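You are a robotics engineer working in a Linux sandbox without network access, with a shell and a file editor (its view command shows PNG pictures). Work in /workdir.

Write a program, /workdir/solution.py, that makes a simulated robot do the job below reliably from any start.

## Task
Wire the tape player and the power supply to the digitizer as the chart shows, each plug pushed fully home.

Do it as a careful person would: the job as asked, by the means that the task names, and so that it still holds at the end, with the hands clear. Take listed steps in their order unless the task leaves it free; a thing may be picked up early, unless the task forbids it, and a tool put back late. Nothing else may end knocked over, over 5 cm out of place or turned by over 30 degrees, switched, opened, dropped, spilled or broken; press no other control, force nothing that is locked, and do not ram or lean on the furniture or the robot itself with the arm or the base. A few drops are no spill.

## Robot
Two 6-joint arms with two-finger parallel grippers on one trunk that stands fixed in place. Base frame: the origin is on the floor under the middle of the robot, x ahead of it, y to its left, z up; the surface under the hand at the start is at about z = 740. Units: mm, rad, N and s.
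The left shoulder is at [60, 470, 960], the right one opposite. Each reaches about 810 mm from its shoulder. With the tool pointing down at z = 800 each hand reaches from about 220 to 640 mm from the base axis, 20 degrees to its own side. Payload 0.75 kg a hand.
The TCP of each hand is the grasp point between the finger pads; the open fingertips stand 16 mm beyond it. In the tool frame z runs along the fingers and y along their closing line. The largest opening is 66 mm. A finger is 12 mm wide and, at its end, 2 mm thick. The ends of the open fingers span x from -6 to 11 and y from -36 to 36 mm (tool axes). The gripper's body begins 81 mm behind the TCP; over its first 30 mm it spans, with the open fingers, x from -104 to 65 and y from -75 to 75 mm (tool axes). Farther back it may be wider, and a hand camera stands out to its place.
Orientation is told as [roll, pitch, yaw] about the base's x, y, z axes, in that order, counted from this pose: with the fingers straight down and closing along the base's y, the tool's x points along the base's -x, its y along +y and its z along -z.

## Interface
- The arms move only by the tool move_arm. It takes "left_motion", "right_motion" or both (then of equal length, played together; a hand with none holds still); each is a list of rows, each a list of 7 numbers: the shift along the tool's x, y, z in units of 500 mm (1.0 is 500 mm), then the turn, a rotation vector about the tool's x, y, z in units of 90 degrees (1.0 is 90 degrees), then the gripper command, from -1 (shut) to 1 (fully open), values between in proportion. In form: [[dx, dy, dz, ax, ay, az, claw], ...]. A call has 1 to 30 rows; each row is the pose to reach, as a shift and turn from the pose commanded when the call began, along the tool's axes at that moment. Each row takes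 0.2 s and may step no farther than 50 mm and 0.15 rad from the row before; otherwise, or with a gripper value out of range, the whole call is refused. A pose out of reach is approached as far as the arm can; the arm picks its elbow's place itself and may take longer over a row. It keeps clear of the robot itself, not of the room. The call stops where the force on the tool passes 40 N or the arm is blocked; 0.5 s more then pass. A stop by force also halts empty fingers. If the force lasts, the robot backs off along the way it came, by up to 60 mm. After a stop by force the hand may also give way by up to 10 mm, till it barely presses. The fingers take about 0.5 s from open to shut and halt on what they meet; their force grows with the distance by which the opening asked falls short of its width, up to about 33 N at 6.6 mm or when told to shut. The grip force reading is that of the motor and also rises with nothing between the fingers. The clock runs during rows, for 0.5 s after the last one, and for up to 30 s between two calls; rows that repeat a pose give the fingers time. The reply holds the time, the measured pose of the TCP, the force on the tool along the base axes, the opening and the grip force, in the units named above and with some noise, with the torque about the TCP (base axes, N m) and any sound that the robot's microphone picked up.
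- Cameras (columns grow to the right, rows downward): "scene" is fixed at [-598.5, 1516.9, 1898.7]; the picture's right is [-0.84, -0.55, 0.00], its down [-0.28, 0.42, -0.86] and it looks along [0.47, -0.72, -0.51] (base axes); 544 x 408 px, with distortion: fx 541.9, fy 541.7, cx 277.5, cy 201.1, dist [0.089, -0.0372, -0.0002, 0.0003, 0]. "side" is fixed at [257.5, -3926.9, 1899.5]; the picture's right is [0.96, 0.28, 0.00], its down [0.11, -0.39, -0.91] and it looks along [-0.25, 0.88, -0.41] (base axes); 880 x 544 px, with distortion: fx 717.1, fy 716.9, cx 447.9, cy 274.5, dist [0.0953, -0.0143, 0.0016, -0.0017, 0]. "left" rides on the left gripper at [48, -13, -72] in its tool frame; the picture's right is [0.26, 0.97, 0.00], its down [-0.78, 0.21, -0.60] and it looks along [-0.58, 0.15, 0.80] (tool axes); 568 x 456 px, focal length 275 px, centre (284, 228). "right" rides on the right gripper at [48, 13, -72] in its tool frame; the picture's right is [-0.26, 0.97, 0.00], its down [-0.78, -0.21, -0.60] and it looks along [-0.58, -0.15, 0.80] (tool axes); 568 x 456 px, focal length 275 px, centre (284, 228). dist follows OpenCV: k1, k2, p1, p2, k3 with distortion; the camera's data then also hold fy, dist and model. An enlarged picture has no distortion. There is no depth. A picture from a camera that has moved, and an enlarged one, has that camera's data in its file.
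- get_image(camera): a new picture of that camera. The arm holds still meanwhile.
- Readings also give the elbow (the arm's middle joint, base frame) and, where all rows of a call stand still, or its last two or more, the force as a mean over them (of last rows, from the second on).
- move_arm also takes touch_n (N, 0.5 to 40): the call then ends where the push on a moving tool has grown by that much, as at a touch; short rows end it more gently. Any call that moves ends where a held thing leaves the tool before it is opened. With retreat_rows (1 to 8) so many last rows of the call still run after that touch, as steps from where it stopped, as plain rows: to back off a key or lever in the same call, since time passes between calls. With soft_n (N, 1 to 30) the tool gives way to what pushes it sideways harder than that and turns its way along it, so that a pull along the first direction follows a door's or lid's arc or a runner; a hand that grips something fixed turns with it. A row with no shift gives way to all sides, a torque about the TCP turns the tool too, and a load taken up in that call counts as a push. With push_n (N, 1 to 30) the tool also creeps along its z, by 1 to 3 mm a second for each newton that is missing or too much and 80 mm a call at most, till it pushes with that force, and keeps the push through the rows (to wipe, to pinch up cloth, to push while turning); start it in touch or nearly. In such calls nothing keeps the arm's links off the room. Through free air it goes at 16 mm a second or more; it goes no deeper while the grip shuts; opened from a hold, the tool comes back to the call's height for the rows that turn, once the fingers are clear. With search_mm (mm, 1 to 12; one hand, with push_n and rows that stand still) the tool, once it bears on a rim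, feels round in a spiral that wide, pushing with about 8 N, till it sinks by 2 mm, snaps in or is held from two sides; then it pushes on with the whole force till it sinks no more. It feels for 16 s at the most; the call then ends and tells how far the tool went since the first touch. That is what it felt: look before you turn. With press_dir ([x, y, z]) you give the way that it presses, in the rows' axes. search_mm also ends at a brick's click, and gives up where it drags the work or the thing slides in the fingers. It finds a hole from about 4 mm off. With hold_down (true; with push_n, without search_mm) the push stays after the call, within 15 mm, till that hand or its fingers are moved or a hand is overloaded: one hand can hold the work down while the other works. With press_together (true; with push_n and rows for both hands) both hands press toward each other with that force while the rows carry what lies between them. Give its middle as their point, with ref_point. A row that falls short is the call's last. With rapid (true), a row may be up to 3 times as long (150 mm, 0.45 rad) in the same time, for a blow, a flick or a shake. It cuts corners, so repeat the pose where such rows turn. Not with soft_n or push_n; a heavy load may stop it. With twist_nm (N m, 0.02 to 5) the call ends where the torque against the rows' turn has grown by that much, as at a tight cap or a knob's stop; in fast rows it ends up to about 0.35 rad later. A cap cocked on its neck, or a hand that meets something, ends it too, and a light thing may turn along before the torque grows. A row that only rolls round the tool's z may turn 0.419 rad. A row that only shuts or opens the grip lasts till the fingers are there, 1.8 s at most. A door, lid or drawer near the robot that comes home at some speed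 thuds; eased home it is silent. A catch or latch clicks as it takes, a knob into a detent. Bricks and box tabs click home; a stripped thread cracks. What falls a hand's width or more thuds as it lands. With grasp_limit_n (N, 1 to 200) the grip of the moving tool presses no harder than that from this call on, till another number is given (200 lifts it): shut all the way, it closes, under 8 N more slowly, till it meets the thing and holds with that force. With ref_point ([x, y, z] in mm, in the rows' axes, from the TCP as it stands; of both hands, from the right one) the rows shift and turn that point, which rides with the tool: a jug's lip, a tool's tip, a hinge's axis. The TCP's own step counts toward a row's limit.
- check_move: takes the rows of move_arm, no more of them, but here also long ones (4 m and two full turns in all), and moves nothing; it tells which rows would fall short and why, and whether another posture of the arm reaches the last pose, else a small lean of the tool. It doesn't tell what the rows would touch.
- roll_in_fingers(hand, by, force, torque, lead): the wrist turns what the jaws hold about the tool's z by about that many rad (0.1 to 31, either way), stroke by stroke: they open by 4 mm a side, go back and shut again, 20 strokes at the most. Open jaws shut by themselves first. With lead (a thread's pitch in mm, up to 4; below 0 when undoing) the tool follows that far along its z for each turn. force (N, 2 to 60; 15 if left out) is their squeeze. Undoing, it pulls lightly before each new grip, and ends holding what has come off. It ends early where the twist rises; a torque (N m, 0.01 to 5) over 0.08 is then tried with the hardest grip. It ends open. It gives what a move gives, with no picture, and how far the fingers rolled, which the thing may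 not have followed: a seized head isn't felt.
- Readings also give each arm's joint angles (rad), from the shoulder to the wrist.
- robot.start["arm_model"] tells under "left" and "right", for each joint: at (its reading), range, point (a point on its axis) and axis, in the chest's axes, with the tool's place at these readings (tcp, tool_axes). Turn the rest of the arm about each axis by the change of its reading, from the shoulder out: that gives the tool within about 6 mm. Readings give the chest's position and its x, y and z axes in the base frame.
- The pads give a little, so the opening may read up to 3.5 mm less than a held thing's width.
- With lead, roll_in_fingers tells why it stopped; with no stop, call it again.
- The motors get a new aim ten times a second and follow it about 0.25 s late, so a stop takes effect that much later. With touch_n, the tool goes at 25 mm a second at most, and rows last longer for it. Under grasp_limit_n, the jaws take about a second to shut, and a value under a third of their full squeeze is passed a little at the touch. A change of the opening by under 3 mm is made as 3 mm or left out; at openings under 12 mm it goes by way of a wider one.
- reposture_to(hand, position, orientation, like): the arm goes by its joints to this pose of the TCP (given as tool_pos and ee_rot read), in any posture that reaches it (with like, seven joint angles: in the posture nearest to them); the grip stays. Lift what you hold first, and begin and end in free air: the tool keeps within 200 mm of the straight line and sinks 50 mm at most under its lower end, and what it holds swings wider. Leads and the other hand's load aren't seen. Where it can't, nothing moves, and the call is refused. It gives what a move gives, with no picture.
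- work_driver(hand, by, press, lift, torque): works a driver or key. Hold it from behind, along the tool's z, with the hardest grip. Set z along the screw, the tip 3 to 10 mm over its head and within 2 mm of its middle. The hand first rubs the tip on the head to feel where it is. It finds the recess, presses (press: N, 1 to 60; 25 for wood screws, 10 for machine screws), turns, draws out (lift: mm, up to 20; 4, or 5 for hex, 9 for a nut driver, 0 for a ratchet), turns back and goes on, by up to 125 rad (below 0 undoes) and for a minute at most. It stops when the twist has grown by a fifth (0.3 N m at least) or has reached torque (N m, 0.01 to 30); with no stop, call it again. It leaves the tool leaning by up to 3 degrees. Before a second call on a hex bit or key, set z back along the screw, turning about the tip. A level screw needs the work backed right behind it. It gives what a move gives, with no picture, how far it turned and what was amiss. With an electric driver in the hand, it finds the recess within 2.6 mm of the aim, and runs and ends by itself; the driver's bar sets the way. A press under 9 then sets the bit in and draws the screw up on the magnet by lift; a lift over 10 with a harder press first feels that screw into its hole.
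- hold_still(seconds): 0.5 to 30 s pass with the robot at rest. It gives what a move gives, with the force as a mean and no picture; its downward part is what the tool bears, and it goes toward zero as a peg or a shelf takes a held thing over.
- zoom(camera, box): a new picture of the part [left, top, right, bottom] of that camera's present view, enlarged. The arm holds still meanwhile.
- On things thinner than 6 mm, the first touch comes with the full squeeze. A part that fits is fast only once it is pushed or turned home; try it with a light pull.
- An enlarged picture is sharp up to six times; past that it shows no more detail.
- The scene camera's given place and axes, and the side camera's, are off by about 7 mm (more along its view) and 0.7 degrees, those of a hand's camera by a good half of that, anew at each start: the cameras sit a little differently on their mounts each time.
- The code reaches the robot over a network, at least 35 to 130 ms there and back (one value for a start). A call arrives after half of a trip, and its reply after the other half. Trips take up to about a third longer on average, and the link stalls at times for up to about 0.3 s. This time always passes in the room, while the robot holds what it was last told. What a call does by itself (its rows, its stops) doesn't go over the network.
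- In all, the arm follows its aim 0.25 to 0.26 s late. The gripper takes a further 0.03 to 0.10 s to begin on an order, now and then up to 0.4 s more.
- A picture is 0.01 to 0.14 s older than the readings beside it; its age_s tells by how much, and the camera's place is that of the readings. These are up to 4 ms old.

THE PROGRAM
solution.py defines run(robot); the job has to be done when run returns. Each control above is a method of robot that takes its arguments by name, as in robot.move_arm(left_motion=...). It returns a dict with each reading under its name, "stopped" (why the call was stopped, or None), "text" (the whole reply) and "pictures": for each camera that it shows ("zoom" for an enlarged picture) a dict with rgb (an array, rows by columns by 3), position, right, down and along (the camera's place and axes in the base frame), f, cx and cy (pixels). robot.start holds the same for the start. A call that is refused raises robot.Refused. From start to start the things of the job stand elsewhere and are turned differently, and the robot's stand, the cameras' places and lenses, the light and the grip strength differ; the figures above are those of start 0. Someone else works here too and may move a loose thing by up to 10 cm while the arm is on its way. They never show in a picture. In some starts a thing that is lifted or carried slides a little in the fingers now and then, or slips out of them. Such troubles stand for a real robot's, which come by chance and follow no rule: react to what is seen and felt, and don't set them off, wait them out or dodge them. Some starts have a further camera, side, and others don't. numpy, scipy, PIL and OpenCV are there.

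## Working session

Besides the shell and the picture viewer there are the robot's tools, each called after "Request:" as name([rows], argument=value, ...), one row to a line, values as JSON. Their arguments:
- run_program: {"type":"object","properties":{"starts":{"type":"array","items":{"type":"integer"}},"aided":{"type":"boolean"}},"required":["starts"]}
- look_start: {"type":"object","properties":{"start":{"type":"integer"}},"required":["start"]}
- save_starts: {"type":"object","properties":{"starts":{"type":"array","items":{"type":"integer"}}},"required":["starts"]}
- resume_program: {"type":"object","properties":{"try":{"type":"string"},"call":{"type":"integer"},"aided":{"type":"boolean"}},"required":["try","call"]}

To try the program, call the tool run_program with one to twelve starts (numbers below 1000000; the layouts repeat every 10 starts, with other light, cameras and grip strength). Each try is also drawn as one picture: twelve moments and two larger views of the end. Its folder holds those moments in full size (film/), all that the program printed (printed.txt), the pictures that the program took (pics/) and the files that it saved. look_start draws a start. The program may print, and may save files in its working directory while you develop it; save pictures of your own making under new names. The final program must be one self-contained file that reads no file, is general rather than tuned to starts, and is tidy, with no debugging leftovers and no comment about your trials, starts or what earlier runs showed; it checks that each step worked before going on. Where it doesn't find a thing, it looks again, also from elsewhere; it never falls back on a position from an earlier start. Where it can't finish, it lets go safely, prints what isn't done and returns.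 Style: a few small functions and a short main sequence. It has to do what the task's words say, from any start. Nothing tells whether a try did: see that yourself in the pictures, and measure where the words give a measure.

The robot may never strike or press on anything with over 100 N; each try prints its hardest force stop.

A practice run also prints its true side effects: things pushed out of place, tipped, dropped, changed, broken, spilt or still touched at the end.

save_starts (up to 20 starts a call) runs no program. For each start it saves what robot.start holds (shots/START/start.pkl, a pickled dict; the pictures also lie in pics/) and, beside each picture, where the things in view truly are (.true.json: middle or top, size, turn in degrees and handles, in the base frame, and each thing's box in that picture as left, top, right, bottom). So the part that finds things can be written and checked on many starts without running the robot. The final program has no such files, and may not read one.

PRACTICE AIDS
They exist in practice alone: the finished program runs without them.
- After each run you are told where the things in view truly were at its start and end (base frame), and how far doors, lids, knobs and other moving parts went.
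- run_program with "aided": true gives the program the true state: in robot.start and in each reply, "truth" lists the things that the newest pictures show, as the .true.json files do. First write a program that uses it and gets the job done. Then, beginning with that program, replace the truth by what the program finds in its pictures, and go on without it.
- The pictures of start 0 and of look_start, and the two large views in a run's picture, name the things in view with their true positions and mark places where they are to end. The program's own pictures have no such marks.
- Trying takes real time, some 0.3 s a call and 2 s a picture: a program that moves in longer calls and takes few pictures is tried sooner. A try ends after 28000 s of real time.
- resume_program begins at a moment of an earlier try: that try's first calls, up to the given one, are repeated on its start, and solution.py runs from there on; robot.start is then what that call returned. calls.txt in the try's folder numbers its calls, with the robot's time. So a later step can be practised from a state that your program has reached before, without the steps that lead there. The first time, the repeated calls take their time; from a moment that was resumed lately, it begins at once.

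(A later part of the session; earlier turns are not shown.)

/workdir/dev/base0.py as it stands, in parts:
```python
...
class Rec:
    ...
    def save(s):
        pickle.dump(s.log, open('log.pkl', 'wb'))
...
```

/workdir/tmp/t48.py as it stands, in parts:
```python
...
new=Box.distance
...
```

Request:
run_program(starts=[300,301,302,303,304,305,306,307,308,309,310,311])

```text
start 300: the program ran to its end; ended at 875 s after 631 calls; force stops 0; side effects: none; picture: runs/049_start300/film.png
truly, at the start (base frame, mm): yellow lead middle [413.0, 141.0, 743.0]; yellow plug middle [440.0, 354.0, 746.0], turned -7.0 degrees; yellow plug middle [384.0, -71.0, 746.0], turned 172.0 degrees; white lead middle [366.0, 146.0, 743.0]; white plug middle [393.0, 388.0, 746.0], turned -7.0 degrees; white plug middle [328.0, -94.0, 747.0], turned 173.0 degrees; red lead middle [339.0, 120.0, 743.0]; red plug middle [309.0, 402.0, 746.0], turned 11.0 degrees; red plug middle [369.0, -163.0, 746.0], turned 12.0 degrees; black lead middle [435.0, -137.0, 743.0]; black plug middle [423.0, 55.0, 746.0], turned -179.0 degrees; black plug middle [447.0, -328.0, 746.0], turned 174.0 degrees; digitizer middle [559.0, -66.0, 777.0], turned -88.0 degrees; power supply middle [576.0, -305.0, 777.0], turned -106.0 degrees; tape player middle [619.0, 282.0, 785.0], turned -83.0 degrees
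truly, at the end (base frame, mm): yellow lead middle [380.0, 68.0, 765.0]; yellow plug middle [497.0, 146.0, 785.0], turned -83.0 degrees; yellow plug middle [484.0, 7.0, 785.0], turned -91.0 degrees; white lead middle [372.0, 83.0, 760.0]; white plug middle [492.0, 191.0, 785.0], turned -83.0 degrees; white plug middle [484.0, -38.0, 785.0], turned -91.0 degrees; red lead middle [358.0, 67.0, 758.0]; red plug middle [486.0, 236.0, 785.0], turned 93.0 degrees; red plug middle [485.0, -83.0, 785.0], turned 129.0 degrees; black lead middle [393.0, -203.0, 764.0]; black plug middle [483.0, -148.0, 785.0], turned 90.0 degrees; black plug middle [495.0, -284.0, 786.0], turned -68.0 degrees
The black plug in the digitizer: -0.2 mm from home.
The yellow plug in the digitizer: 0.5 mm from home.
The white plug in the digitizer: 0.3 mm from home.
The red plug in the digitizer: 0.2 mm from home.
The black plug in the power supply: 0.3 mm from home.
The yellow plug in the tape player: 0.8 mm from home.
The white plug in the tape player: 0.5 mm from home.
The red plug in the tape player: 0.5 mm from home.
The white plug in the tape player: 0.5 mm from home.
The yellow plug in the tape player: 1.0 mm from home.
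The yellow plug in the digitizer: 0.3 mm from home.
The white plug in the digitizer: 0.0 mm from home.
The red plug in the digitizer: 0.2 mm from home.
The black plug in the digitizer: -0.2 mm from home.
The black plug in the power supply: 0.3 mm from home.
All plugs are home.

start 301: the program ran to its end; ended at 1148 s after 825 calls; force stops 0; side effects: none; picture: runs/049_start301/film.png
truly, at the start (base frame, mm): yellow lead middle [436.0, 22.0, 743.0]; yellow plug middle [456.0, 222.0, 746.0], turned 14.0 degrees; yellow plug middle [362.0, -175.0, 746.0], turned 163.0 degrees; white lead middle [403.0, 86.0, 743.0]; white plug middle [366.0, 324.0, 746.0], turned -174.0 degrees; white plug middle [436.0, -151.0, 746.0], turned -3.0 degrees; red lead middle [322.0, -81.0, 743.0]; red plug middle [381.0, 197.0, 747.0], turned -152.0 degrees; red plug middle [264.0, -359.0, 746.0], turned -8.0 degrees; black lead middle [352.0, -91.0, 743.0]; black plug middle [434.0, 68.0, 747.0], turned -57.0 degrees; black plug middle [331.0, -278.0, 746.0], turned 174.0 degrees; digitizer middle [563.0, -119.0, 777.0], turned -94.0 degrees; power supply middle [514.0, -343.0, 777.0], turned -118.0 degrees; wiring chart middle [793.0, -204.0, 882.0], turned -89.0 degrees
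truly, at the end (base frame, mm): yellow lead middle [418.0, -5.0, 765.0]; yellow plug middle [475.0, 101.0, 785.0], turned -90.0 degrees; yellow plug middle [519.0, -17.0, 785.0], turned -109.0 degrees; white lead middle [375.0, 58.0, 759.0]; white plug middle [476.0, 146.0, 785.0], turned 89.0 degrees; white plug middle [510.0, -60.0, 785.0], turned 78.0 degrees; red lead middle [360.0, 31.0, 757.0]; red plug middle [476.0, 191.0, 785.0], turned 89.0 degrees; red plug middle [500.0, -104.0, 785.0], turned 80.0 degrees; black lead middle [421.0, -166.0, 777.0]; black plug middle [483.0, -167.0, 785.0], turned -102.0 degrees; black plug middle [441.0, -306.0, 785.0], turned -117.0 degrees; power supply middle [516.0, -344.0, 777.0], turned -117.0 degrees
The black plug in the digitizer: -0.2 mm from home.
The yellow plug in the digitizer: 4.6 mm from home.
The yellow plug in the digitizer: 0.4 mm from home.
The white plug in the digitizer: 6.2 mm from home.
The white plug in the digitizer: 0.3 mm from home.
The yellow plug in the digitizer: 0.3 mm from home.
The black plug in the digitizer: not there.
The black plug in the digitizer: -0.1 mm from home.
The red plug in the digitizer: 0.0 mm from home.
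Trying again: the black plug did not go into the power supply.
The black plug in the power supply: -0.1 mm from home.
Trying again: the yellow plug does not lie as it did.
The yellow plug in the tape player: 0.4 mm from home.
The red plug in the tape player: 0.2 mm from home.
The white plug in the tape player: 0.4 mm from home.
The red plug in the tape player: 0.3 mm from home.
The yellow plug in the tape player: 0.4 mm from home.
The yellow plug in the digitizer: 0.4 mm from home.
The white plug in the digitizer: 0.2 mm from home.
The red plug in the digitizer: 0.0 mm from home.
The black plug in the digitizer: -0.5 mm from home.
The black plug in the power supply: 0.3 mm from home.
All plugs are home.

start 302: the program ran to its end; ended at 1038 s after 702 calls; force stops 0; side effects: none; picture: runs/049_start302/film.png
truly, at the start (base frame, mm): yellow lead middle [388.0, -55.0, 743.0]; yellow plug middle [534.0, 101.0, 746.0], turned -49.0 degrees; yellow plug middle [245.0, -215.0, 746.0], turned 137.0 degrees; white lead middle [418.0, 74.0, 743.0]; white plug middle [621.0, 209.0, 747.0], turned -63.0 degrees; white plug middle [215.0, -60.0, 746.0], turned 124.0 degrees; red lead middle [486.0, 96.0, 743.0]; red plug middle [667.0, 316.0, 746.0], turned -36.0 degrees; red plug middle [306.0, -123.0, 746.0], turned -33.0 degrees; black lead middle [370.0, -141.0, 743.0]; black plug middle [534.0, -58.0, 746.0], turned -79.0 degrees; black plug middle [241.0, -280.0, 746.0], turned 143.0 degrees; digitizer middle [478.0, -202.0, 777.0], turned -130.0 degrees; power supply middle [351.0, -370.0, 777.0], turned -132.0 degrees; wiring chart middle [544.0, -487.0, 882.0], turned -135.0 degrees
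truly, at the end (base frame, mm): yellow lead middle [438.0, 12.0, 764.0]; yellow plug middle [578.0, -15.0, 785.0], turned -130.0 degrees; yellow plug middle [472.0, -95.0, 785.0], turned -133.0 degrees; white lead middle [438.0, 26.0, 761.0]; white plug middle [607.0, 19.0, 785.0], turned -128.0 degrees; white plug middle [441.0, -129.0, 785.0], turned -150.0 degrees; red lead middle [426.0, 32.0, 759.0]; red plug middle [636.0, 54.0, 785.0], turned -129.0 degrees; red plug middle [411.0, -162.0, 785.0], turned -133.0 degrees; black lead middle [265.0, -192.0, 766.0]; black plug middle [366.0, -209.0, 785.0], turned -129.0 degrees; black plug middle [299.0, -318.0, 786.0], turned -133.0 degrees; power supply middle [360.0, -377.0, 777.0], turned -134.0 degrees; wiring chart middle [544.0, -487.0, 882.0], turned -135.0 degrees
The black plug in the digitizer: -0.2 mm from home.
The yellow plug in the digitizer: 5.2 mm from home.
The yellow plug in the digitizer: 0.1 mm from home.
The white plug in the digitizer: 0.4 mm from home.
The red plug in the digitizer: 0.0 mm from home.
Trying again: the black plug does not lie as it did.
The yellow plug in the tape player: 0.3 mm from home.
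The white plug in the tape player: 0.5 mm from home.
The black plug in the power supply: -0.0 mm from home.
The red plug in the tape player: 0.3 mm from home.
The white plug in the tape player: 0.5 mm from home.
The yellow plug in the tape player: 0.7 mm from home.
The yellow plug in the digitizer: 0.1 mm from home.
The white plug in the digitizer: 0.2 mm from home.
The red plug in the digitizer: -0.0 mm from home.
The black plug in the digitizer: -0.1 mm from home.
The black plug in the power supply: 0.0 mm from home.
All plugs are home.

start 303: the program ran to its end; ended at 913 s after 667 calls; force stops 0; side effects: none; picture: runs/049_start303/film.png
truly, at the start (base frame, mm): yellow lead middle [551.0, 146.0, 746.0]; yellow plug middle [716.0, 274.0, 746.0], turned -48.0 degrees; yellow plug middle [353.0, 88.0, 748.0], turned 105.0 degrees; white lead middle [413.0, 109.0, 743.0]; white plug middle [624.0, 232.0, 747.0], turned -71.0 degrees; white plug middle [205.0, -19.0, 746.0], turned 123.0 degrees; red lead middle [469.0, 135.0, 744.0]; red plug middle [688.0, 313.0, 746.0], turned 131.0 degrees; red plug middle [274.0, -64.0, 746.0], turned -31.0 degrees; black lead middle [361.0, 22.0, 744.0]; black plug middle [452.0, 189.0, 746.0], turned 143.0 degrees; black plug middle [281.0, -151.0, 746.0], turned -27.0 degrees; power supply middle [326.0, -291.0, 777.0], turned -143.0 degrees; digitizer middle [496.0, -163.0, 777.0], turned -130.0 degrees; wiring chart middle [531.0, -434.0, 882.0], turned -140.0 degrees
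truly, at the end (base frame, mm): yellow lead middle [479.0, 54.0, 765.0]; yellow plug middle [611.0, 11.0, 785.0], turned 58.0 degrees; yellow plug middle [494.0, -63.0, 785.0], turned -129.0 degrees; white lead middle [463.0, 52.0, 762.0]; white plug middle [638.0, 47.0, 785.0], turned -126.0 degrees; white plug middle [465.0, -97.0, 785.0], turned 74.0 degrees; red lead middle [445.0, 39.0, 758.0]; red plug middle [664.0, 83.0, 785.0], turned -128.0 degrees; red plug middle [436.0, -132.0, 785.0], turned -130.0 degrees; black lead middle [310.0, -115.0, 769.0]; black plug middle [393.0, -180.0, 785.0], turned 25.0 degrees; black plug middle [278.0, -225.0, 785.0], turned 47.0 degrees; power supply middle [328.0, -293.0, 777.0], turned -144.0 degrees; wiring chart middle [531.0, -434.0, 882.0], turned -140.0 degrees
The black plug in the digitizer: 0.0 mm from home.
The white plug in the digitizer: 0.5 mm from home.
The red plug in the digitizer: 7.1 mm from home.
The red plug in the digitizer: 0.4 mm from home.
The yellow plug in the digitizer: 0.4 mm from home.
The black plug in the power supply: -0.6 mm from home.
The yellow plug in the tape player: 0.6 mm from home.
The white plug in the tape player: 0.9 mm from home.
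The red plug in the tape player: 0.8 mm from home.
The white plug in the tape player: 1.1 mm from home.
The yellow plug in the tape player: 1.1 mm from home.
The yellow plug in the digitizer: 0.3 mm from home.
The white plug in the digitizer: 0.3 mm from home.
The red plug in the digitizer: -0.2 mm from home.
The black plug in the digitizer: -0.1 mm from home.
The black plug in the power supply: -0.5 mm from home.
All plugs are home.

start 304: the program ran to its end; ended at 977 s after 653 calls; force stops 0; side effects: none; picture: runs/049_start304/film.png
truly, at the start (base frame, mm): yellow lead middle [523.0, 97.0, 743.0]; yellow plug middle [660.0, 259.0, 746.0], turned -37.0 degrees; yellow plug middle [356.0, -36.0, 746.0], turned 122.0 degrees; white lead middle [384.0, 144.0, 743.0]; white plug middle [549.0, 323.0, 746.0], turned -42.0 degrees; white plug middle [218.0, -35.0, 746.0], turned 137.0 degrees; red lead middle [469.0, 89.0, 743.0]; red plug middle [633.0, 320.0, 746.0], turned -31.0 degrees; red plug middle [292.0, -133.0, 746.0], turned -34.0 degrees; black lead middle [412.0, -81.0, 743.0]; black plug middle [577.0, 16.0, 746.0], turned 117.0 degrees; black plug middle [245.0, -176.0, 746.0], turned 103.0 degrees; digitizer middle [459.0, -216.0, 777.0], turned -131.0 degrees; power supply middle [286.0, -384.0, 777.0], turned -149.0 degrees; wiring chart middle [508.0, -461.0, 882.0], turned -141.0 degrees
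truly, at the end (base frame, mm): yellow lead middle [439.0, -9.0, 763.0]; yellow plug middle [571.0, -33.0, 785.0], turned -133.0 degrees; yellow plug middle [474.0, -129.0, 785.0], turned -157.0 degrees; white lead middle [439.0, 2.0, 761.0]; white plug middle [602.0, -1.0, 785.0], turned -133.0 degrees; white plug middle [443.0, -162.0, 785.0], turned -134.0 degrees; red lead middle [426.0, 3.0, 760.0]; red plug middle [633.0, 32.0, 785.0], turned -135.0 degrees; red plug middle [412.0, -195.0, 785.0], turned -134.0 degrees; black lead middle [315.0, -209.0, 777.0]; black plug middle [365.0, -240.0, 785.0], turned 46.0 degrees; black plug middle [244.0, -311.0, 785.0], turned 32.0 degrees; power supply middle [287.0, -384.0, 777.0], turned -149.0 degrees; wiring chart middle [508.0, -461.0, 882.0], turned -141.0 degrees; digitizer middle [481.0, -240.0, 777.0], turned -134.0 degrees
Trying again: the black plug is not held well.
The black plug in the digitizer: 0.1 mm from home.
The yellow plug in the digitizer: 0.3 mm from home.
The white plug in the digitizer: 0.4 mm from home.
The red plug in the digitizer: 0.0 mm from home.
The yellow plug in the tape player: 0.9 mm from home.
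The black plug in the power supply: -0.3 mm from home.
The white plug in the tape player: 0.9 mm from home.
The red plug in the tape player: -0.1 mm from home.
The white plug in the tape player: 0.2 mm from home.
The yellow plug in the tape player: 0.5 mm from home.
The yellow plug in the digitizer: 0.3 mm from home.
The white plug in the digitizer: 0.5 mm from home.
The red plug in the digitizer: 0.0 mm from home.
The black plug in the digitizer: 0.1 mm from home.
The black plug in the power supply: -0.2 mm from home.
All plugs are home.

start 305: the program ran to its end; ended at 1086 s after 741 calls; force stops 1, the hardest at 40 N; side effects: none; picture: runs/049_start305/film.png
truly, at the start (base frame, mm): yellow lead middle [547.0, 111.0, 743.0]; yellow plug middle [719.0, 237.0, 746.0], turned -50.0 degrees; yellow plug middle [363.0, 1.0, 746.0], turned 117.0 degrees; white lead middle [470.0, 170.0, 743.0]; white plug middle [638.0, 347.0, 746.0], turned -30.0 degrees; white plug middle [302.0, -7.0, 746.0], turned 134.0 degrees; red lead middle [446.0, 97.0, 743.0]; red plug middle [649.0, 296.0, 746.0], turned -42.0 degrees; red plug middle [242.0, -101.0, 746.0], turned -42.0 degrees; black lead middle [431.0, -18.0, 743.0]; black plug middle [595.0, 81.0, 746.0], turned -56.0 degrees; black plug middle [270.0, -123.0, 746.0], turned 127.0 degrees; digitizer middle [502.0, -199.0, 777.0], turned -138.0 degrees; power supply middle [382.0, -386.0, 777.0], turned -151.0 degrees; wiring chart middle [651.0, -392.0, 882.0], turned -134.0 degrees
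truly, at the end (base frame, mm): yellow lead middle [443.0, 35.0, 765.0]; yellow plug middle [559.0, 47.0, 785.0], turned 43.0 degrees; yellow plug middle [505.0, -99.0, 785.0], turned 48.0 degrees; white lead middle [445.0, 48.0, 761.0]; white plug middle [591.0, 79.0, 785.0], turned -133.0 degrees; white plug middle [473.0, -131.0, 785.0], turned -140.0 degrees; red lead middle [436.0, 44.0, 758.0]; red plug middle [623.0, 111.0, 785.0], turned -64.0 degrees; red plug middle [442.0, -163.0, 785.0], turned -139.0 degrees; black lead middle [307.0, -183.0, 766.0]; black plug middle [395.0, -207.0, 785.0], turned -133.0 degrees; black plug middle [342.0, -313.0, 786.0], turned -150.0 degrees; power supply middle [383.0, -387.0, 777.0], turned -152.0 degrees
Trying again: the black plug is not held well.
The black plug in the digitizer: -0.3 mm from home.
The yellow plug in the digitizer: -0.1 mm from home.
Trying again: stopped in row 1 (left hand): the force on the tool passed its limit at 40 N (the readings are from after the stop); the commanded pose is now the measured one.
The white plug in the digitizer: 0.4 mm from home.
Trying again: the left arm can't reach.
The red plug in the digitizer: -0.0 mm from home.
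The black plug in the power supply: -0.5 mm from home.
The yellow plug in the tape player: 0.4 mm from home.
The white plug in the tape player: 0.4 mm from home.
The red plug in the tape player: 0.6 mm from home.
The white plug in the tape player: 0.3 mm from home.
The yellow plug in the tape player: 0.7 mm from home.
The yellow plug in the digitizer: 0.3 mm from home.
The white plug in the digitizer: 0.2 mm from home.
The red plug in the digitizer: -0.1 mm from home.
The black plug in the digitizer: 0.0 mm from home.
The black plug in the power supply: -0.4 mm from home.
All plugs are home.

start 306: the program ran to its end; ended at 854 s after 666 calls; force stops 0; side effects: none; picture: runs/049_start306/film.png
truly, at the start (base frame, mm): yellow lead middle [419.0, 92.0, 744.0]; yellow plug middle [415.0, 302.0, 746.0], turned 11.0 degrees; yellow plug middle [419.0, -120.0, 746.0], turned -175.0 degrees; white lead middle [367.0, 211.0, 744.0]; white plug middle [434.0, 445.0, 746.0], turned 167.0 degrees; white plug middle [314.0, -27.0, 746.0], turned -13.0 degrees; red lead middle [423.0, 122.0, 743.0]; red plug middle [350.0, 396.0, 746.0], turned -173.0 degrees; red plug middle [486.0, -153.0, 746.0], turned 0.0 degrees; black lead middle [439.0, -47.0, 743.0]; black plug middle [460.0, 144.0, 746.0], turned 179.0 degrees; black plug middle [433.0, -237.0, 746.0], turned -172.0 degrees; tape player middle [624.0, 257.0, 785.0], turned -88.0 degrees; digitizer middle [605.0, -76.0, 777.0], turned -82.0 degrees
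truly, at the end (base frame, mm): yellow lead middle [405.0, 44.0, 763.0]; yellow plug middle [491.0, 132.0, 785.0], turned -88.0 degrees; yellow plug middle [534.0, -8.0, 785.0], turned -86.0 degrees; white lead middle [399.0, 52.0, 762.0]; white plug middle [490.0, 177.0, 785.0], turned 92.0 degrees; white plug middle [538.0, -53.0, 785.0], turned 98.0 degrees; red lead middle [396.0, 65.0, 757.0]; red plug middle [488.0, 222.0, 785.0], turned -90.0 degrees; red plug middle [545.0, -98.0, 785.0], turned -86.0 degrees; black lead middle [434.0, -168.0, 767.0]; black plug middle [550.0, -162.0, 785.0], turned 94.0 degrees; black plug middle [477.0, -270.0, 786.0], turned -112.0 degrees; power supply middle [554.0, -306.0, 777.0], turned -115.0 degrees
The black plug in the digitizer: 1.2 mm from home.
The black plug in the digitizer: -0.3 mm from home.
The yellow plug in the digitizer: 0.3 mm from home.
The white plug in the digitizer: 0.8 mm from home.
The red plug in the digitizer: -0.0 mm from home.
The black plug in the power supply: -0.2 mm from home.
The white plug in the tape player: 0.4 mm from home.
The yellow plug in the tape player: 0.5 mm from home.
The red plug in the tape player: 0.2 mm from home.
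The white plug in the tape player: 0.4 mm from home.
The yellow plug in the tape player: 0.4 mm from home.
The yellow plug in the digitizer: 0.2 mm from home.
The white plug in the digitizer: 0.9 mm from home.
The red plug in the digitizer: -0.1 mm from home.
The black plug in the digitizer: -0.1 mm from home.
The black plug in the power supply: -0.3 mm from home.
All plugs are home.

start 307: the program ran to its end; ended at 810 s after 592 calls; force stops 0; side effects: none; picture: runs/049_start307/film.png
truly, at the start (base frame, mm): yellow lead middle [478.0, 220.0, 743.0]; yellow plug middle [459.0, 433.0, 746.0], turned 5.0 degrees; yellow plug middle [495.0, 6.0, 746.0], turned -176.0 degrees; white lead middle [307.0, -21.0, 743.0]; white plug middle [316.0, 223.0, 746.0], turned -2.0 degrees; white plug middle [296.0, -265.0, 746.0], turned 177.0 degrees; red lead middle [423.0, 87.0, 743.0]; red plug middle [429.0, 369.0, 746.0], turned 176.0 degrees; red plug middle [475.0, -185.0, 746.0], turned 25.0 degrees; black lead middle [399.0, -123.0, 743.0]; black plug middle [427.0, 67.0, 746.0], turned 172.0 degrees; black plug middle [371.0, -312.0, 746.0], turned -1.0 degrees; tape player middle [659.0, 260.0, 785.0], turned -93.0 degrees; digitizer middle [600.0, -69.0, 777.0], turned -88.0 degrees
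truly, at the end (base frame, mm): yellow lead middle [411.0, 70.0, 763.0]; yellow plug middle [516.0, 147.0, 785.0], turned -89.0 degrees; yellow plug middle [523.0, 4.0, 785.0], turned 92.0 degrees; white lead middle [405.0, 79.0, 762.0]; white plug middle [519.0, 192.0, 785.0], turned -92.0 degrees; white plug middle [524.0, -41.0, 785.0], turned -94.0 degrees; red lead middle [403.0, 71.0, 758.0]; red plug middle [521.0, 236.0, 785.0], turned -104.0 degrees; red plug middle [525.0, -86.0, 785.0], turned -91.0 degrees; black lead middle [422.0, -200.0, 764.0]; black plug middle [524.0, -150.0, 785.0], turned 86.0 degrees; black plug middle [503.0, -291.0, 786.0], turned -82.0 degrees
The black plug in the digitizer: 0.1 mm from home.
The yellow plug in the digitizer: 0.5 mm from home.
The white plug in the digitizer: 0.2 mm from home.
The red plug in the digitizer: 0.0 mm from home.
The black plug in the power supply: -0.1 mm from home.
The yellow plug in the tape player: 0.6 mm from home.
The white plug in the tape player: 0.3 mm from home.
The red plug in the tape player: 0.3 mm from home.
The white plug in the tape player: 0.6 mm from home.
The yellow plug in the tape player: 1.0 mm from home.
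The yellow plug in the digitizer: 0.4 mm from home.
The white plug in the digitizer: 0.2 mm from home.
The red plug in the digitizer: 0.0 mm from home.
The black plug in the digitizer: 0.0 mm from home.
The black plug in the power supply: -0.6 mm from home.
All plugs are home.

start 308: the program ran to its end; ended at 1155 s after 770 calls; force stops 0; side effects: none; picture: runs/049_start308/film.png
truly, at the start (base frame, mm): yellow lead middle [447.0, -150.0, 743.0]; yellow plug middle [570.0, 25.0, 746.0], turned -35.0 degrees; yellow plug middle [323.0, -325.0, 746.0], turned 144.0 degrees; white lead middle [449.0, 35.0, 744.0]; white plug middle [588.0, 236.0, 746.0], turned -36.0 degrees; white plug middle [300.0, -156.0, 746.0], turned 136.0 degrees; red lead middle [409.0, -26.0, 743.0]; red plug middle [588.0, 180.0, 746.0], turned 157.0 degrees; red plug middle [206.0, -219.0, 746.0], turned -40.0 degrees; black lead middle [384.0, -175.0, 743.0]; black plug middle [508.0, -29.0, 746.0], turned 137.0 degrees; black plug middle [260.0, -321.0, 746.0], turned 129.0 degrees; digitizer middle [492.0, -324.0, 777.0], turned -141.0 degrees; power supply middle [349.0, -464.0, 777.0], turned -134.0 degrees
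truly, at the end (base frame, mm): yellow lead middle [459.0, -146.0, 773.0]; yellow plug middle [590.0, -97.0, 785.0], turned -135.0 degrees; yellow plug middle [507.0, -201.0, 785.0], turned 43.0 degrees; white lead middle [477.0, -56.0, 762.0]; white plug middle [624.0, -67.0, 785.0], turned 40.0 degrees; white plug middle [473.0, -230.0, 785.0], turned -141.0 degrees; red lead middle [525.0, -83.0, 757.0]; red plug middle [658.0, -37.0, 785.0], turned -139.0 degrees; red plug middle [439.0, -260.0, 785.0], turned -140.0 degrees; black lead middle [328.0, -273.0, 775.0]; black plug middle [388.0, -300.0, 785.0], turned -129.0 degrees; black plug middle [289.0, -406.0, 785.0], turned -135.0 degrees; power supply middle [350.0, -465.0, 777.0], turned -134.0 degrees; digitizer middle [503.0, -312.0, 777.0], turned -139.0 degrees; wiring chart middle [573.0, -569.0, 882.0], turned -134.0 degrees
The black plug in the digitizer: -0.0 mm from home.
The yellow plug in the digitizer: 4.6 mm from home.
Sliding the digitizer by 108 mm.
The yellow plug in the digitizer: 4.9 mm from home.
Sliding the digitizer by 56 mm.
The yellow plug in the digitizer: 4.9 mm from home.
The yellow plug in the digitizer: 0.1 mm from home.
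Sliding the digitizer by 128 mm.
Sliding the digitizer by 84 mm.
The white plug in the digitizer: -0.1 mm from home.
The red plug in the digitizer: -0.5 mm from home.
The black plug in the power supply: -0.2 mm from home.
The red plug in the tape player: 0.3 mm from home.
The white plug in the tape player: 0.3 mm from home.
The yellow plug in the tape player: 0.4 mm from home.
The red plug in the tape player: 0.2 mm from home.
The white plug in the tape player: 1.0 mm from home.
The yellow plug in the digitizer: -0.0 mm from home.
The white plug in the digitizer: 0.1 mm from home.
The red plug in the digitizer: -0.3 mm from home.
The black plug in the digitizer: 0.0 mm from home.
The black plug in the power supply: -0.2 mm from home.
All plugs are home.

start 309: the program ran to its end; ended at 812 s after 582 calls; force stops 0; side effects: none; picture: runs/049_start309/film.png
truly, at the start (base frame, mm): yellow lead middle [418.0, 174.0, 743.0]; yellow plug middle [445.0, 386.0, 746.0], turned -5.0 degrees; yellow plug middle [389.0, -37.0, 746.0], turned 172.0 degrees; white lead middle [408.0, 19.0, 744.0]; white plug middle [361.0, 249.0, 746.0], turned 33.0 degrees; white plug middle [384.0, -222.0, 746.0], turned 175.0 degrees; red lead middle [320.0, 38.0, 743.0]; red plug middle [346.0, 321.0, 746.0], turned -2.0 degrees; red plug middle [293.0, -245.0, 746.0], turned -1.0 degrees; black lead middle [424.0, -126.0, 743.0]; black plug middle [459.0, 63.0, 746.0], turned 166.0 degrees; black plug middle [388.0, -314.0, 746.0], turned 161.0 degrees; digitizer middle [595.0, -70.0, 777.0], turned -90.0 degrees; power supply middle [544.0, -271.0, 777.0], turned -89.0 degrees
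truly, at the end (base frame, mm): yellow lead middle [395.0, 82.0, 764.0]; yellow plug middle [494.0, 145.0, 785.0], turned -90.0 degrees; yellow plug middle [513.0, 5.0, 785.0], turned -93.0 degrees; white lead middle [388.0, 62.0, 764.0]; white plug middle [494.0, 190.0, 785.0], turned -90.0 degrees; white plug middle [513.0, -40.0, 785.0], turned 0.0 degrees; red lead middle [378.0, 68.0, 758.0]; red plug middle [495.0, 235.0, 785.0], turned 89.0 degrees; red plug middle [513.0, -85.0, 785.0], turned 137.0 degrees; black lead middle [397.0, -193.0, 765.0]; black plug middle [511.0, -150.0, 785.0], turned 88.0 degrees; black plug middle [468.0, -276.0, 786.0], turned -65.0 degrees
The black plug in the digitizer: -0.1 mm from home.
The yellow plug in the digitizer: 0.7 mm from home.
The white plug in the digitizer: 0.7 mm from home.
The red plug in the digitizer: 0.2 mm from home.
The black plug in the power supply: -0.5 mm from home.
The yellow plug in the tape player: 0.2 mm from home.
The white plug in the tape player: 0.3 mm from home.
The red plug in the tape player: 0.4 mm from home.
The white plug in the tape player: 0.6 mm from home.
The yellow plug in the tape player: 0.3 mm from home.
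The yellow plug in the digitizer: 0.5 mm from home.
The white plug in the digitizer: 0.3 mm from home.
The red plug in the digitizer: 0.1 mm from home.
The black plug in the digitizer: -0.2 mm from home.
The black plug in the power supply: -0.4 mm from home.
All plugs are home.

start 310: the program ran to its end; ended at 869 s after 621 calls; force stops 0; side effects: none; picture: runs/049_start310/film.png
truly, at the start (base frame, mm): yellow lead middle [413.0, 141.0, 743.0]; yellow plug middle [440.0, 353.0, 746.0], turned -7.0 degrees; yellow plug middle [384.0, -71.0, 746.0], turned 172.0 degrees; white lead middle [366.0, 146.0, 743.0]; white plug middle [393.0, 388.0, 746.0], turned -7.0 degrees; white plug middle [328.0, -94.0, 747.0], turned 173.0 degrees; red lead middle [339.0, 120.0, 743.0]; red plug middle [309.0, 402.0, 746.0], turned 11.0 degrees; red plug middle [369.0, -163.0, 746.0], turned 12.0 degrees; black lead middle [435.0, -137.0, 743.0]; black plug middle [423.0, 55.0, 746.0], turned -179.0 degrees; black plug middle [447.0, -328.0, 746.0], turned 174.0 degrees; digitizer middle [559.0, -67.0, 777.0], turned -88.0 degrees; tape player middle [619.0, 282.0, 785.0], turned -83.0 degrees; power supply middle [576.0, -305.0, 777.0], turned -106.0 degrees
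truly, at the end (base frame, mm): yellow lead middle [379.0, 66.0, 764.0]; yellow plug middle [497.0, 146.0, 785.0], turned -83.0 degrees; yellow plug middle [482.0, 4.0, 785.0], turned -90.0 degrees; white lead middle [372.0, 81.0, 760.0]; white plug middle [492.0, 191.0, 785.0], turned -80.0 degrees; white plug middle [483.0, -41.0, 785.0], turned -91.0 degrees; red lead middle [358.0, 65.0, 759.0]; red plug middle [487.0, 236.0, 785.0], turned 99.0 degrees; red plug middle [485.0, -85.0, 785.0], turned 106.0 degrees; black lead middle [394.0, -206.0, 764.0]; black plug middle [484.0, -150.0, 785.0], turned 88.0 degrees; black plug middle [499.0, -285.0, 785.0], turned -105.0 degrees
The black plug in the digitizer: 0.3 mm from home.
The yellow plug in the digitizer: 0.3 mm from home.
The white plug in the digitizer: 0.3 mm from home.
The red plug in the digitizer: 0.1 mm from home.
The black plug in the power supply: -0.2 mm from home.
The yellow plug in the tape player: 0.5 mm from home.
The white plug in the tape player: 0.6 mm from home.
The red plug in the tape player: 0.4 mm from home.
The white plug in the tape player: 0.4 mm from home.
The yellow plug in the tape player: 0.5 mm from home.
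The yellow plug in the digitizer: 0.4 mm from home.
The white plug in the digitizer: 0.3 mm from home.
The red plug in the digitizer: 0.1 mm from home.
The black plug in the digitizer: 0.7 mm from home.
The black plug in the power supply: -0.2 mm from home.
All plugs are home.

start 311: the program ran to its end; ended at 969 s after 698 calls; force stops 0; side effects: none; picture: runs/049_start311/film.png
truly, at the start (base frame, mm): yellow lead middle [436.0, 22.0, 743.0]; yellow plug middle [456.0, 222.0, 746.0], turned 14.0 degrees; yellow plug middle [362.0, -175.0, 746.0], turned 163.0 degrees; white lead middle [403.0, 86.0, 743.0]; white plug middle [366.0, 324.0, 746.0], turned -174.0 degrees; white plug middle [436.0, -151.0, 746.0], turned -3.0 degrees; red lead middle [322.0, -81.0, 743.0]; red plug middle [381.0, 197.0, 747.0], turned -152.0 degrees; red plug middle [264.0, -359.0, 746.0], turned -8.0 degrees; black lead middle [352.0, -91.0, 743.0]; black plug middle [434.0, 68.0, 747.0], turned -57.0 degrees; black plug middle [331.0, -278.0, 746.0], turned 174.0 degrees; tape player middle [614.0, 219.0, 785.0], turned -91.0 degrees; digitizer middle [563.0, -119.0, 777.0], turned -94.0 degrees; power supply middle [514.0, -343.0, 777.0], turned -118.0 degrees
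truly, at the end (base frame, mm): yellow lead middle [391.0, 28.0, 763.0]; yellow plug middle [475.0, 101.0, 785.0], turned -88.0 degrees; yellow plug middle [514.0, -49.0, 785.0], turned -97.0 degrees; white lead middle [381.0, 35.0, 761.0]; white plug middle [476.0, 146.0, 785.0], turned 90.0 degrees; white plug middle [513.0, -94.0, 785.0], turned 89.0 degrees; red lead middle [370.0, 17.0, 758.0]; red plug middle [476.0, 191.0, 785.0], turned -81.0 degrees; red plug middle [511.0, -139.0, 785.0], turned -95.0 degrees; black lead middle [385.0, -214.0, 764.0]; black plug middle [507.0, -204.0, 785.0], turned -91.0 degrees; black plug middle [443.0, -303.0, 785.0], turned -119.0 degrees; power supply middle [517.0, -344.0, 777.0], turned -118.0 degrees
The black plug in the digitizer: -0.3 mm from home.
Trying again: the yellow plug does not lie as it did.
The white plug in the digitizer: 0.5 mm from home.
The red plug in the digitizer: -0.2 mm from home.
The yellow plug in the digitizer: 4.5 mm from home.
The yellow plug in the digitizer: 0.3 mm from home.
The black plug in the power supply: 0.1 mm from home.
The yellow plug in the tape player: 0.3 mm from home.
The red plug in the tape player: 0.8 mm from home.
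The white plug in the tape player: 0.5 mm from home.
The red plug in the tape player: 0.7 mm from home.
The yellow plug in the tape player: 0.2 mm from home.
The yellow plug in the digitizer: 0.1 mm from home.
The white plug in the digitizer: 0.4 mm from home.
The red plug in the digitizer: -0.1 mm from home.
The black plug in the digitizer: -0.5 mm from home.
The black plug in the power supply: -0.4 mm from home.
All plugs are home.
```

```bash
cd /workdir && ls runs/049_start308 runs/049_start308/film && cmp solution.py tmp/solution_A.py && echo same
```

```text
runs/049_start308:
calls.txt
film
film.png
pics
printed.txt
solution.py

runs/049_start308/film:
00_0s.png
01_43s.png
02_80s.png
03_129s.png
04_187s.png
05_261s.png
06_409s.png
07_575s.png
08_750s.png
09_881s.png
10_1033s.png
11_1155s.png
same
```

View /workdir/runs/049_start308/film.png

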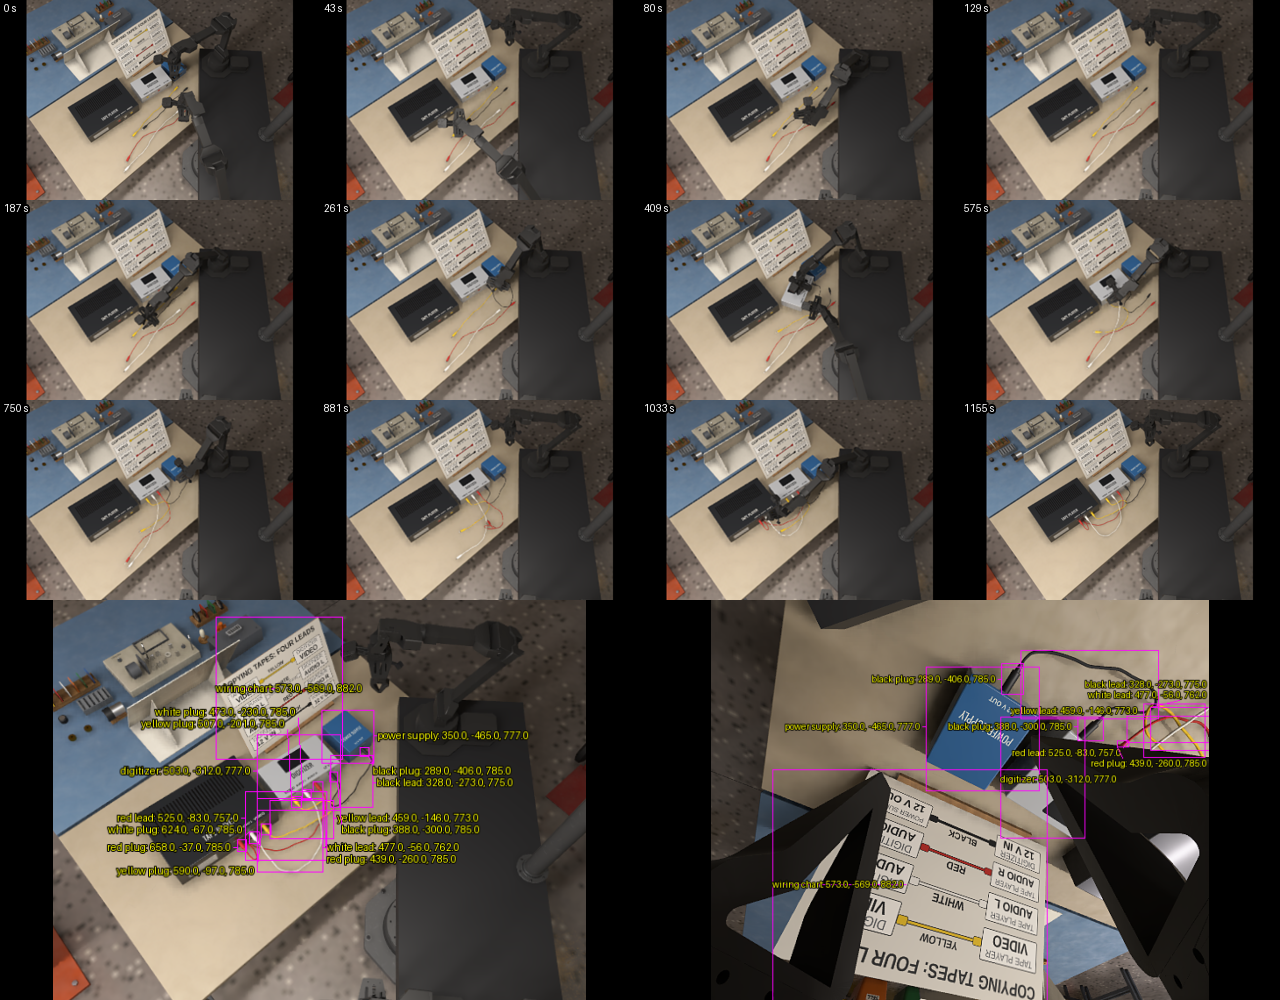

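```bash
cd /workdir && cat > tmp/check049.py <<'EOF'
import numpy as np
# true end middles: tape y,w,r ; digitizer y,w,r,k ; supply k ; supply pose
D={
300:([(497,146),(492,191),(486,236)],[(484,7),(484,-38),(485,-83),(483,-148)],(495,-284),None,(619,282,-83)),
301:([(475,101),(476,146),(476,191)],[(519,-17),(510,-60),(500,-104),(483,-167)],(441,-306),(516,-344,-117),(614,219,-91)),
302:([(578,-15),(607,19),(636,54)],[(472,-95),(441,-129),(411,-162),(366,-209)],(299,-318),(360,-377,-134),None),
303:([(611,11),(638,47),(664,83)],[(494,-63),(465,-97),(436,-132),(393,-180)],(278,-225),(328,-293,-144),None),
304:([(571,-33),(602,-1),(633,32)],[(474,-129),(443,-162),(412,-195),(365,-240)],(244,-311),(287,-384,-149),None),
305:([(559,47),(591,79),(623,111)],[(505,-99),(473,-131),(442,-163),(395,-207)],(342,-313),(383,-387,-152),None),
306:([(491,132),(490,177),(488,222)],[(534,-8),(538,-53),(545,-98),(550,-162)],(477,-270),(554,-306,-115),(624,257,-88)),
307:([(516,147),(519,192),(521,236)],[(523,4),(524,-41),(525,-86),(524,-150)],(503,-291),None,(659,260,-93)),
308:([(590,-97),(624,-67),(658,-37)],[(507,-201),(473,-230),(439,-260),(388,-300)],(289,-406),(350,-465,-134),None),
309:([(494,145),(494,190),(495,235)],[(513,5),(513,-40),(513,-85),(511,-150)],(468,-276),(544,-271,-89),None),
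310:([(497,146),(492,191),(487,236)],[(482,4),(483,-41),(485,-85),(484,-150)],(499,-285),None,(619,282,-83)),
311:([(475,101),(476,146),(476,191)],[(514,-49),(513,-94),(511,-139),(507,-204)],(443,-303),(517,-344,-118),(614,219,-91))}
def local(p,box):
    a=np.radians(box[2]); u=np.array([np.cos(a),np.sin(a)]); n=np.array([u[1],-u[0]])
    d=np.array(p,float)-box[:2]; return np.round([d@u,d@n],1)
def off(P,i,j):
    P=np.array(P,float); u=P[j]-P[i]; u/=np.linalg.norm(u); n=np.array([u[1],-u[0]])
    return np.round((P-P[i])@n,1)
for s,(t,d,k,sup,tape) in D.items():
    print(s,'tape line',off(t,0,2),'digi line',off(d,0,2),'supply',sup and local(k,sup),'tape depth',tape and [float(local(p,tape)[1]) for p in t])
print('304 digi',[local(p,(481,-240,-134)) for p in D[304][1]])
print('308 digi',[local(p,(503,-312,-139)) for p in D[308][1]])
EOF
python3 tmp/check049.py
python3 - <<'EOF'
from PIL import Image
import glob
ims=[Image.open(sorted(glob.glob(f'/workdir/runs/049_start{s}/film/*.png'))[-1]).convert('RGB') for s in range(300,312)]
print(ims[0].size)
w,h=ims[0].size
sheet=Image.new('RGB',(w*3,h*4))
for i,im in enumerate(ims): sheet.paste(im.resize((w,h)),((i%3)*w,(i//3)*h))
sheet.save('/workdir/tmp/ends049.png')
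EOF
```

```text
300 tape line [0.  0.5 0. ] digi line [0.  0.5 0.  2.7] supply None tape depth [137.7, 137.1, 137.6]
301 tape line [0.  0.5 0. ] digi line [ 0.  -0.4 -0.   3.2] supply [ 0.2 84.1] tape depth [136.9, 136.7, 137.5]
302 tape line [0.  0.3 0. ] digi line [0.  0.  0.  1.6] supply [-0.1 84.9] tape depth None
303 tape line [0.  0.4 0. ] digi line [0.  0.3 0.  2. ] supply [ 0.5 84.4] tape depth None
304 tape line [0.  0.3 0. ] digi line [0.  0.  0.  3.4] supply [-0.7 84.7] tape depth None
305 tape line [0. 0. 0.] digi line [ 0.   0.4 -0.   2.6] supply [ 1.5 84.6] tape depth None
306 tape line [0.  0.5 0. ] digi line [0.  1.5 0.  2.8] supply [-0.1 85. ] tape depth [137.3, 136.7, 137.1]
307 tape line [ 0.   0.5 -0. ] digi line [0.  0.  0.  2.4] supply None tape depth [136.9, 136.2, 136.6]
308 tape line [ 0. -0. -0.] digi line [ 0.   0.4 -0.   3.2] supply [-0.1 84.9] tape depth None
309 tape line [ 0.  -0.5  0. ] digi line [0. 0. 0. 2.] supply [ 3.7 76.1] tape depth None
310 tape line [ 0. -0. -0.] digi line [ 0.   0.5 -0.   3.2] supply None tape depth [137.7, 137.1, 136.6]
311 tape line [0.  0.5 0. ] digi line [ 0.  -0.5 -0.   1.8] supply [-1.5 84.6] tape depth [136.9, 136.7, 137.5]
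304 digi [array([-75. ,  82.1]), array([-29.7,  81.5]), array([15.6, 80.9]), array([80.6, 83.4])]
308 digi [array([-75.8,  81.1]), array([-31.2,  81.6]), array([14.2, 81.2]), array([78.9, 84.5])]
(640, 400)
```

View /workdir/tmp/ends049.png

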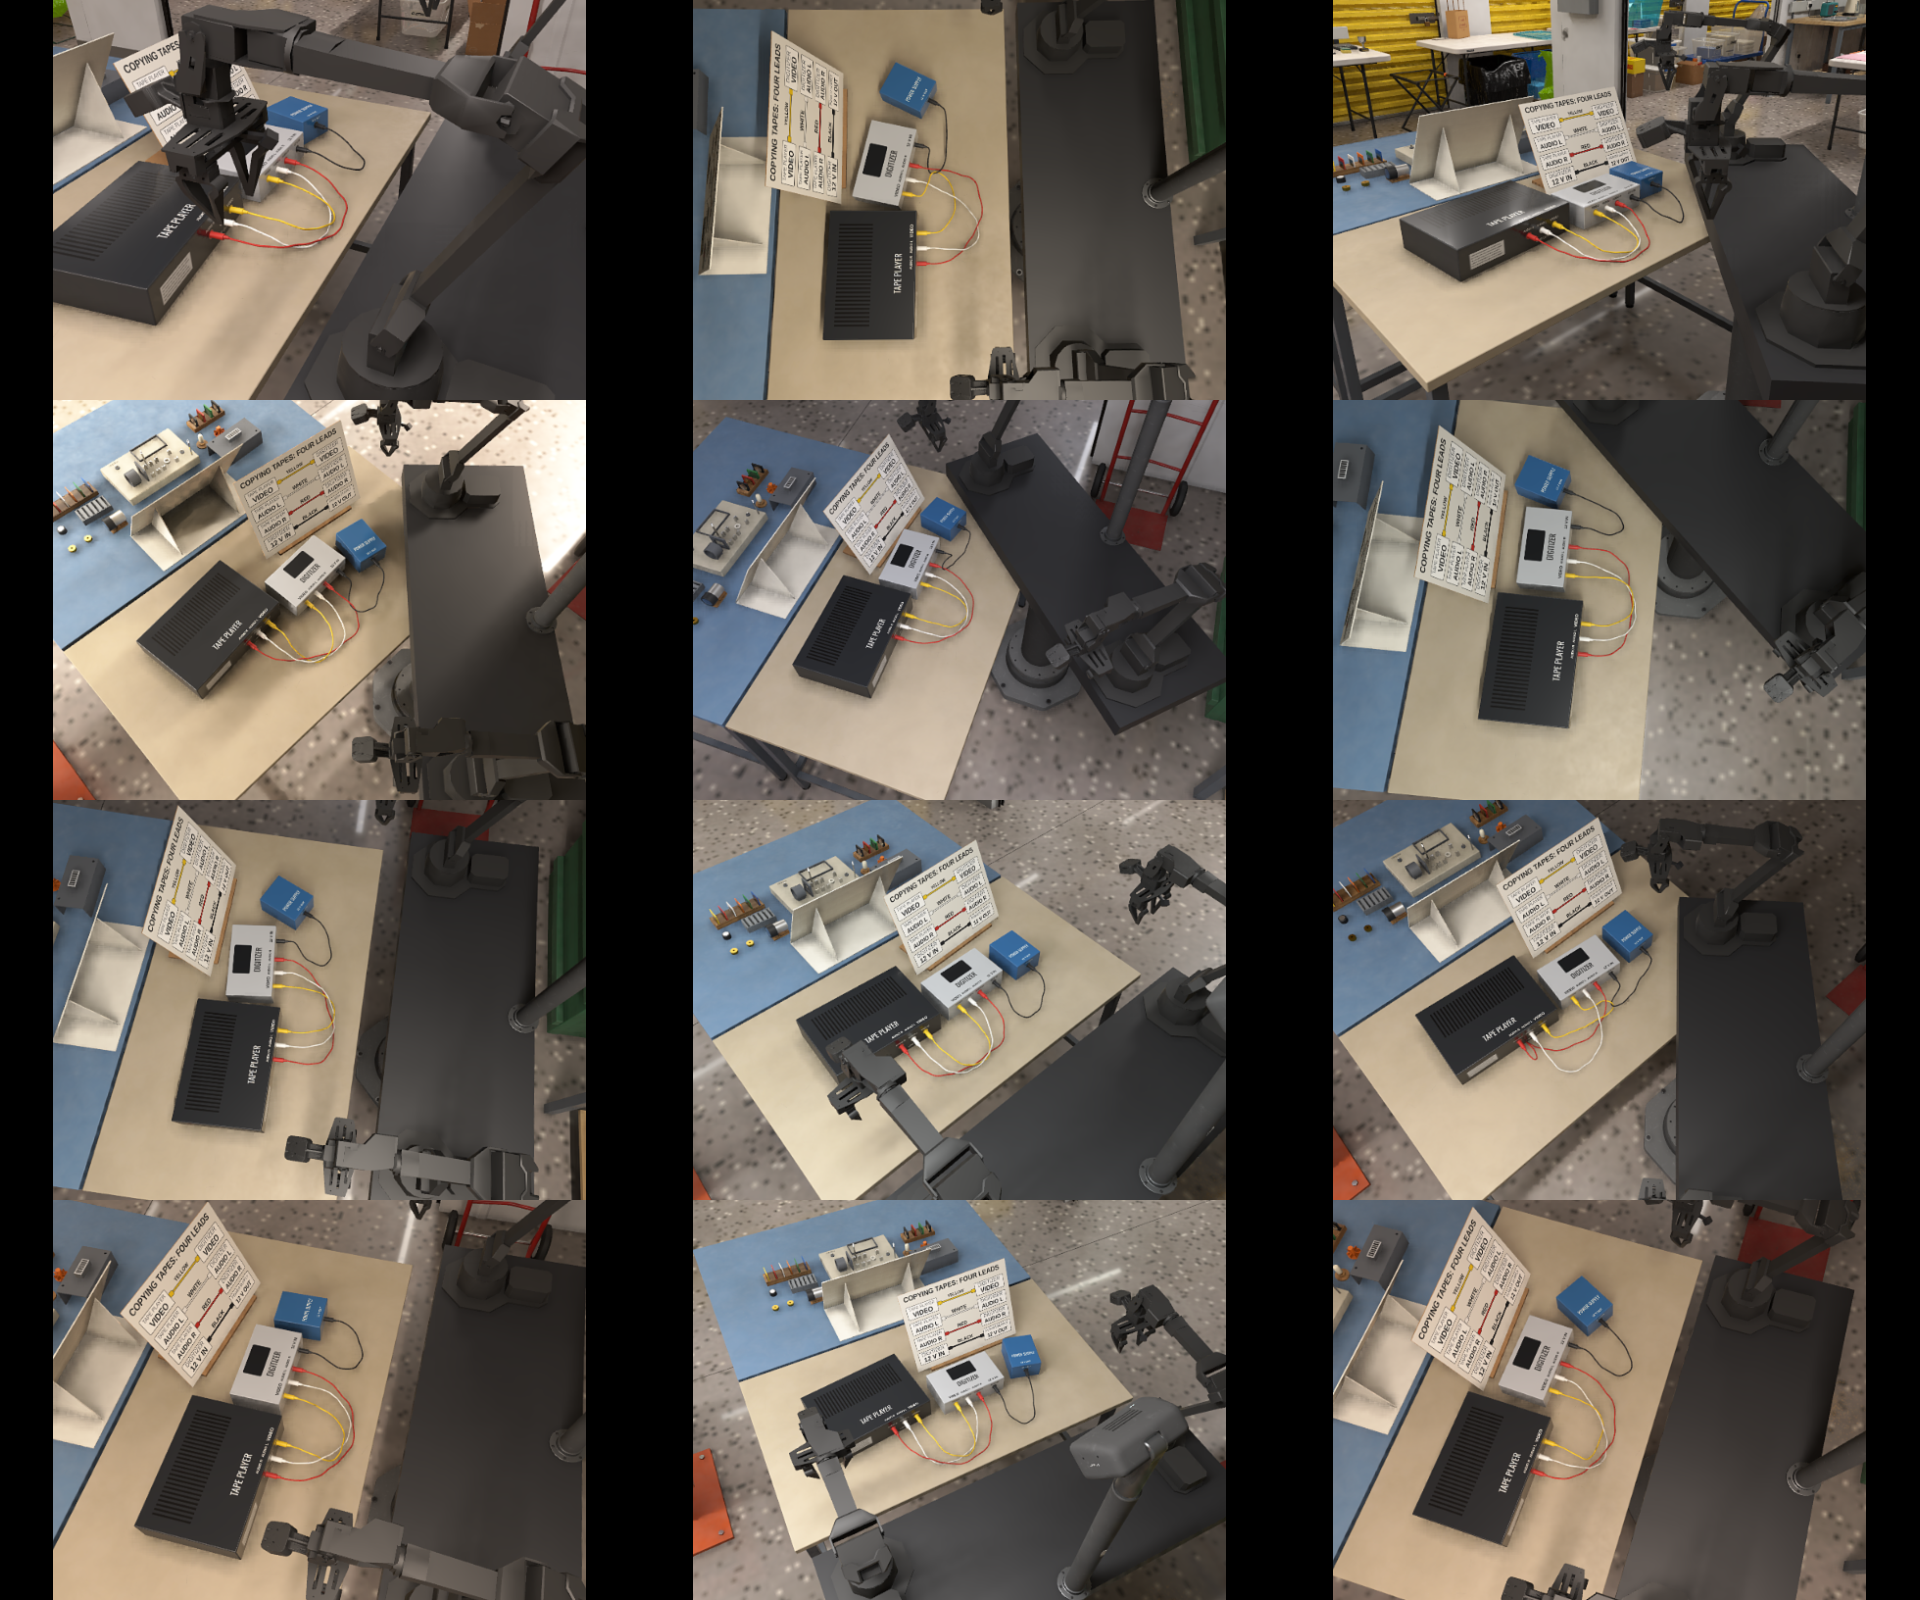

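```bash
cd /workdir && head -5 runs/049_start305/calls.txt; for s in $(seq 300 311); do echo "$s thud $(grep -ci thud runs/049_start$s/calls.txt) snap $(grep -ciE 'snap|click' runs/049_start$s/calls.txt) left-tool $(grep -ciE 'left the|slip' runs/049_start$s/calls.txt)"; done; grep -hiE "stopped" runs/049_start3*/calls.txt | sed -E 's/[0-9.]+/N/g' | cut -c1-160 | sort | uniq -c | sort -rn | head; grep -n "40 N" runs/049_start305/calls.txt
```

```text
1 3.8 s move_arm
2 4.6 s reposture_to
3 8.4 s move_arm
4 9.2 s reposture_to
5 13.6 s move_arm
300 thud 0 snap 0 left-tool 0
301 thud 0 snap 0 left-tool 0
302 thud 0 snap 0 left-tool 0
303 thud 0 snap 0 left-tool 0
304 thud 0 snap 0 left-tool 0
305 thud 0 snap 0 left-tool 0
306 thud 0 snap 0 left-tool 0
307 thud 0 snap 0 left-tool 0
308 thud 0 snap 0 left-tool 0
309 thud 0 snap 0 left-tool 0
310 thud 0 snap 0 left-tool 0
311 thud 0 snap 0 left-tool 0
```

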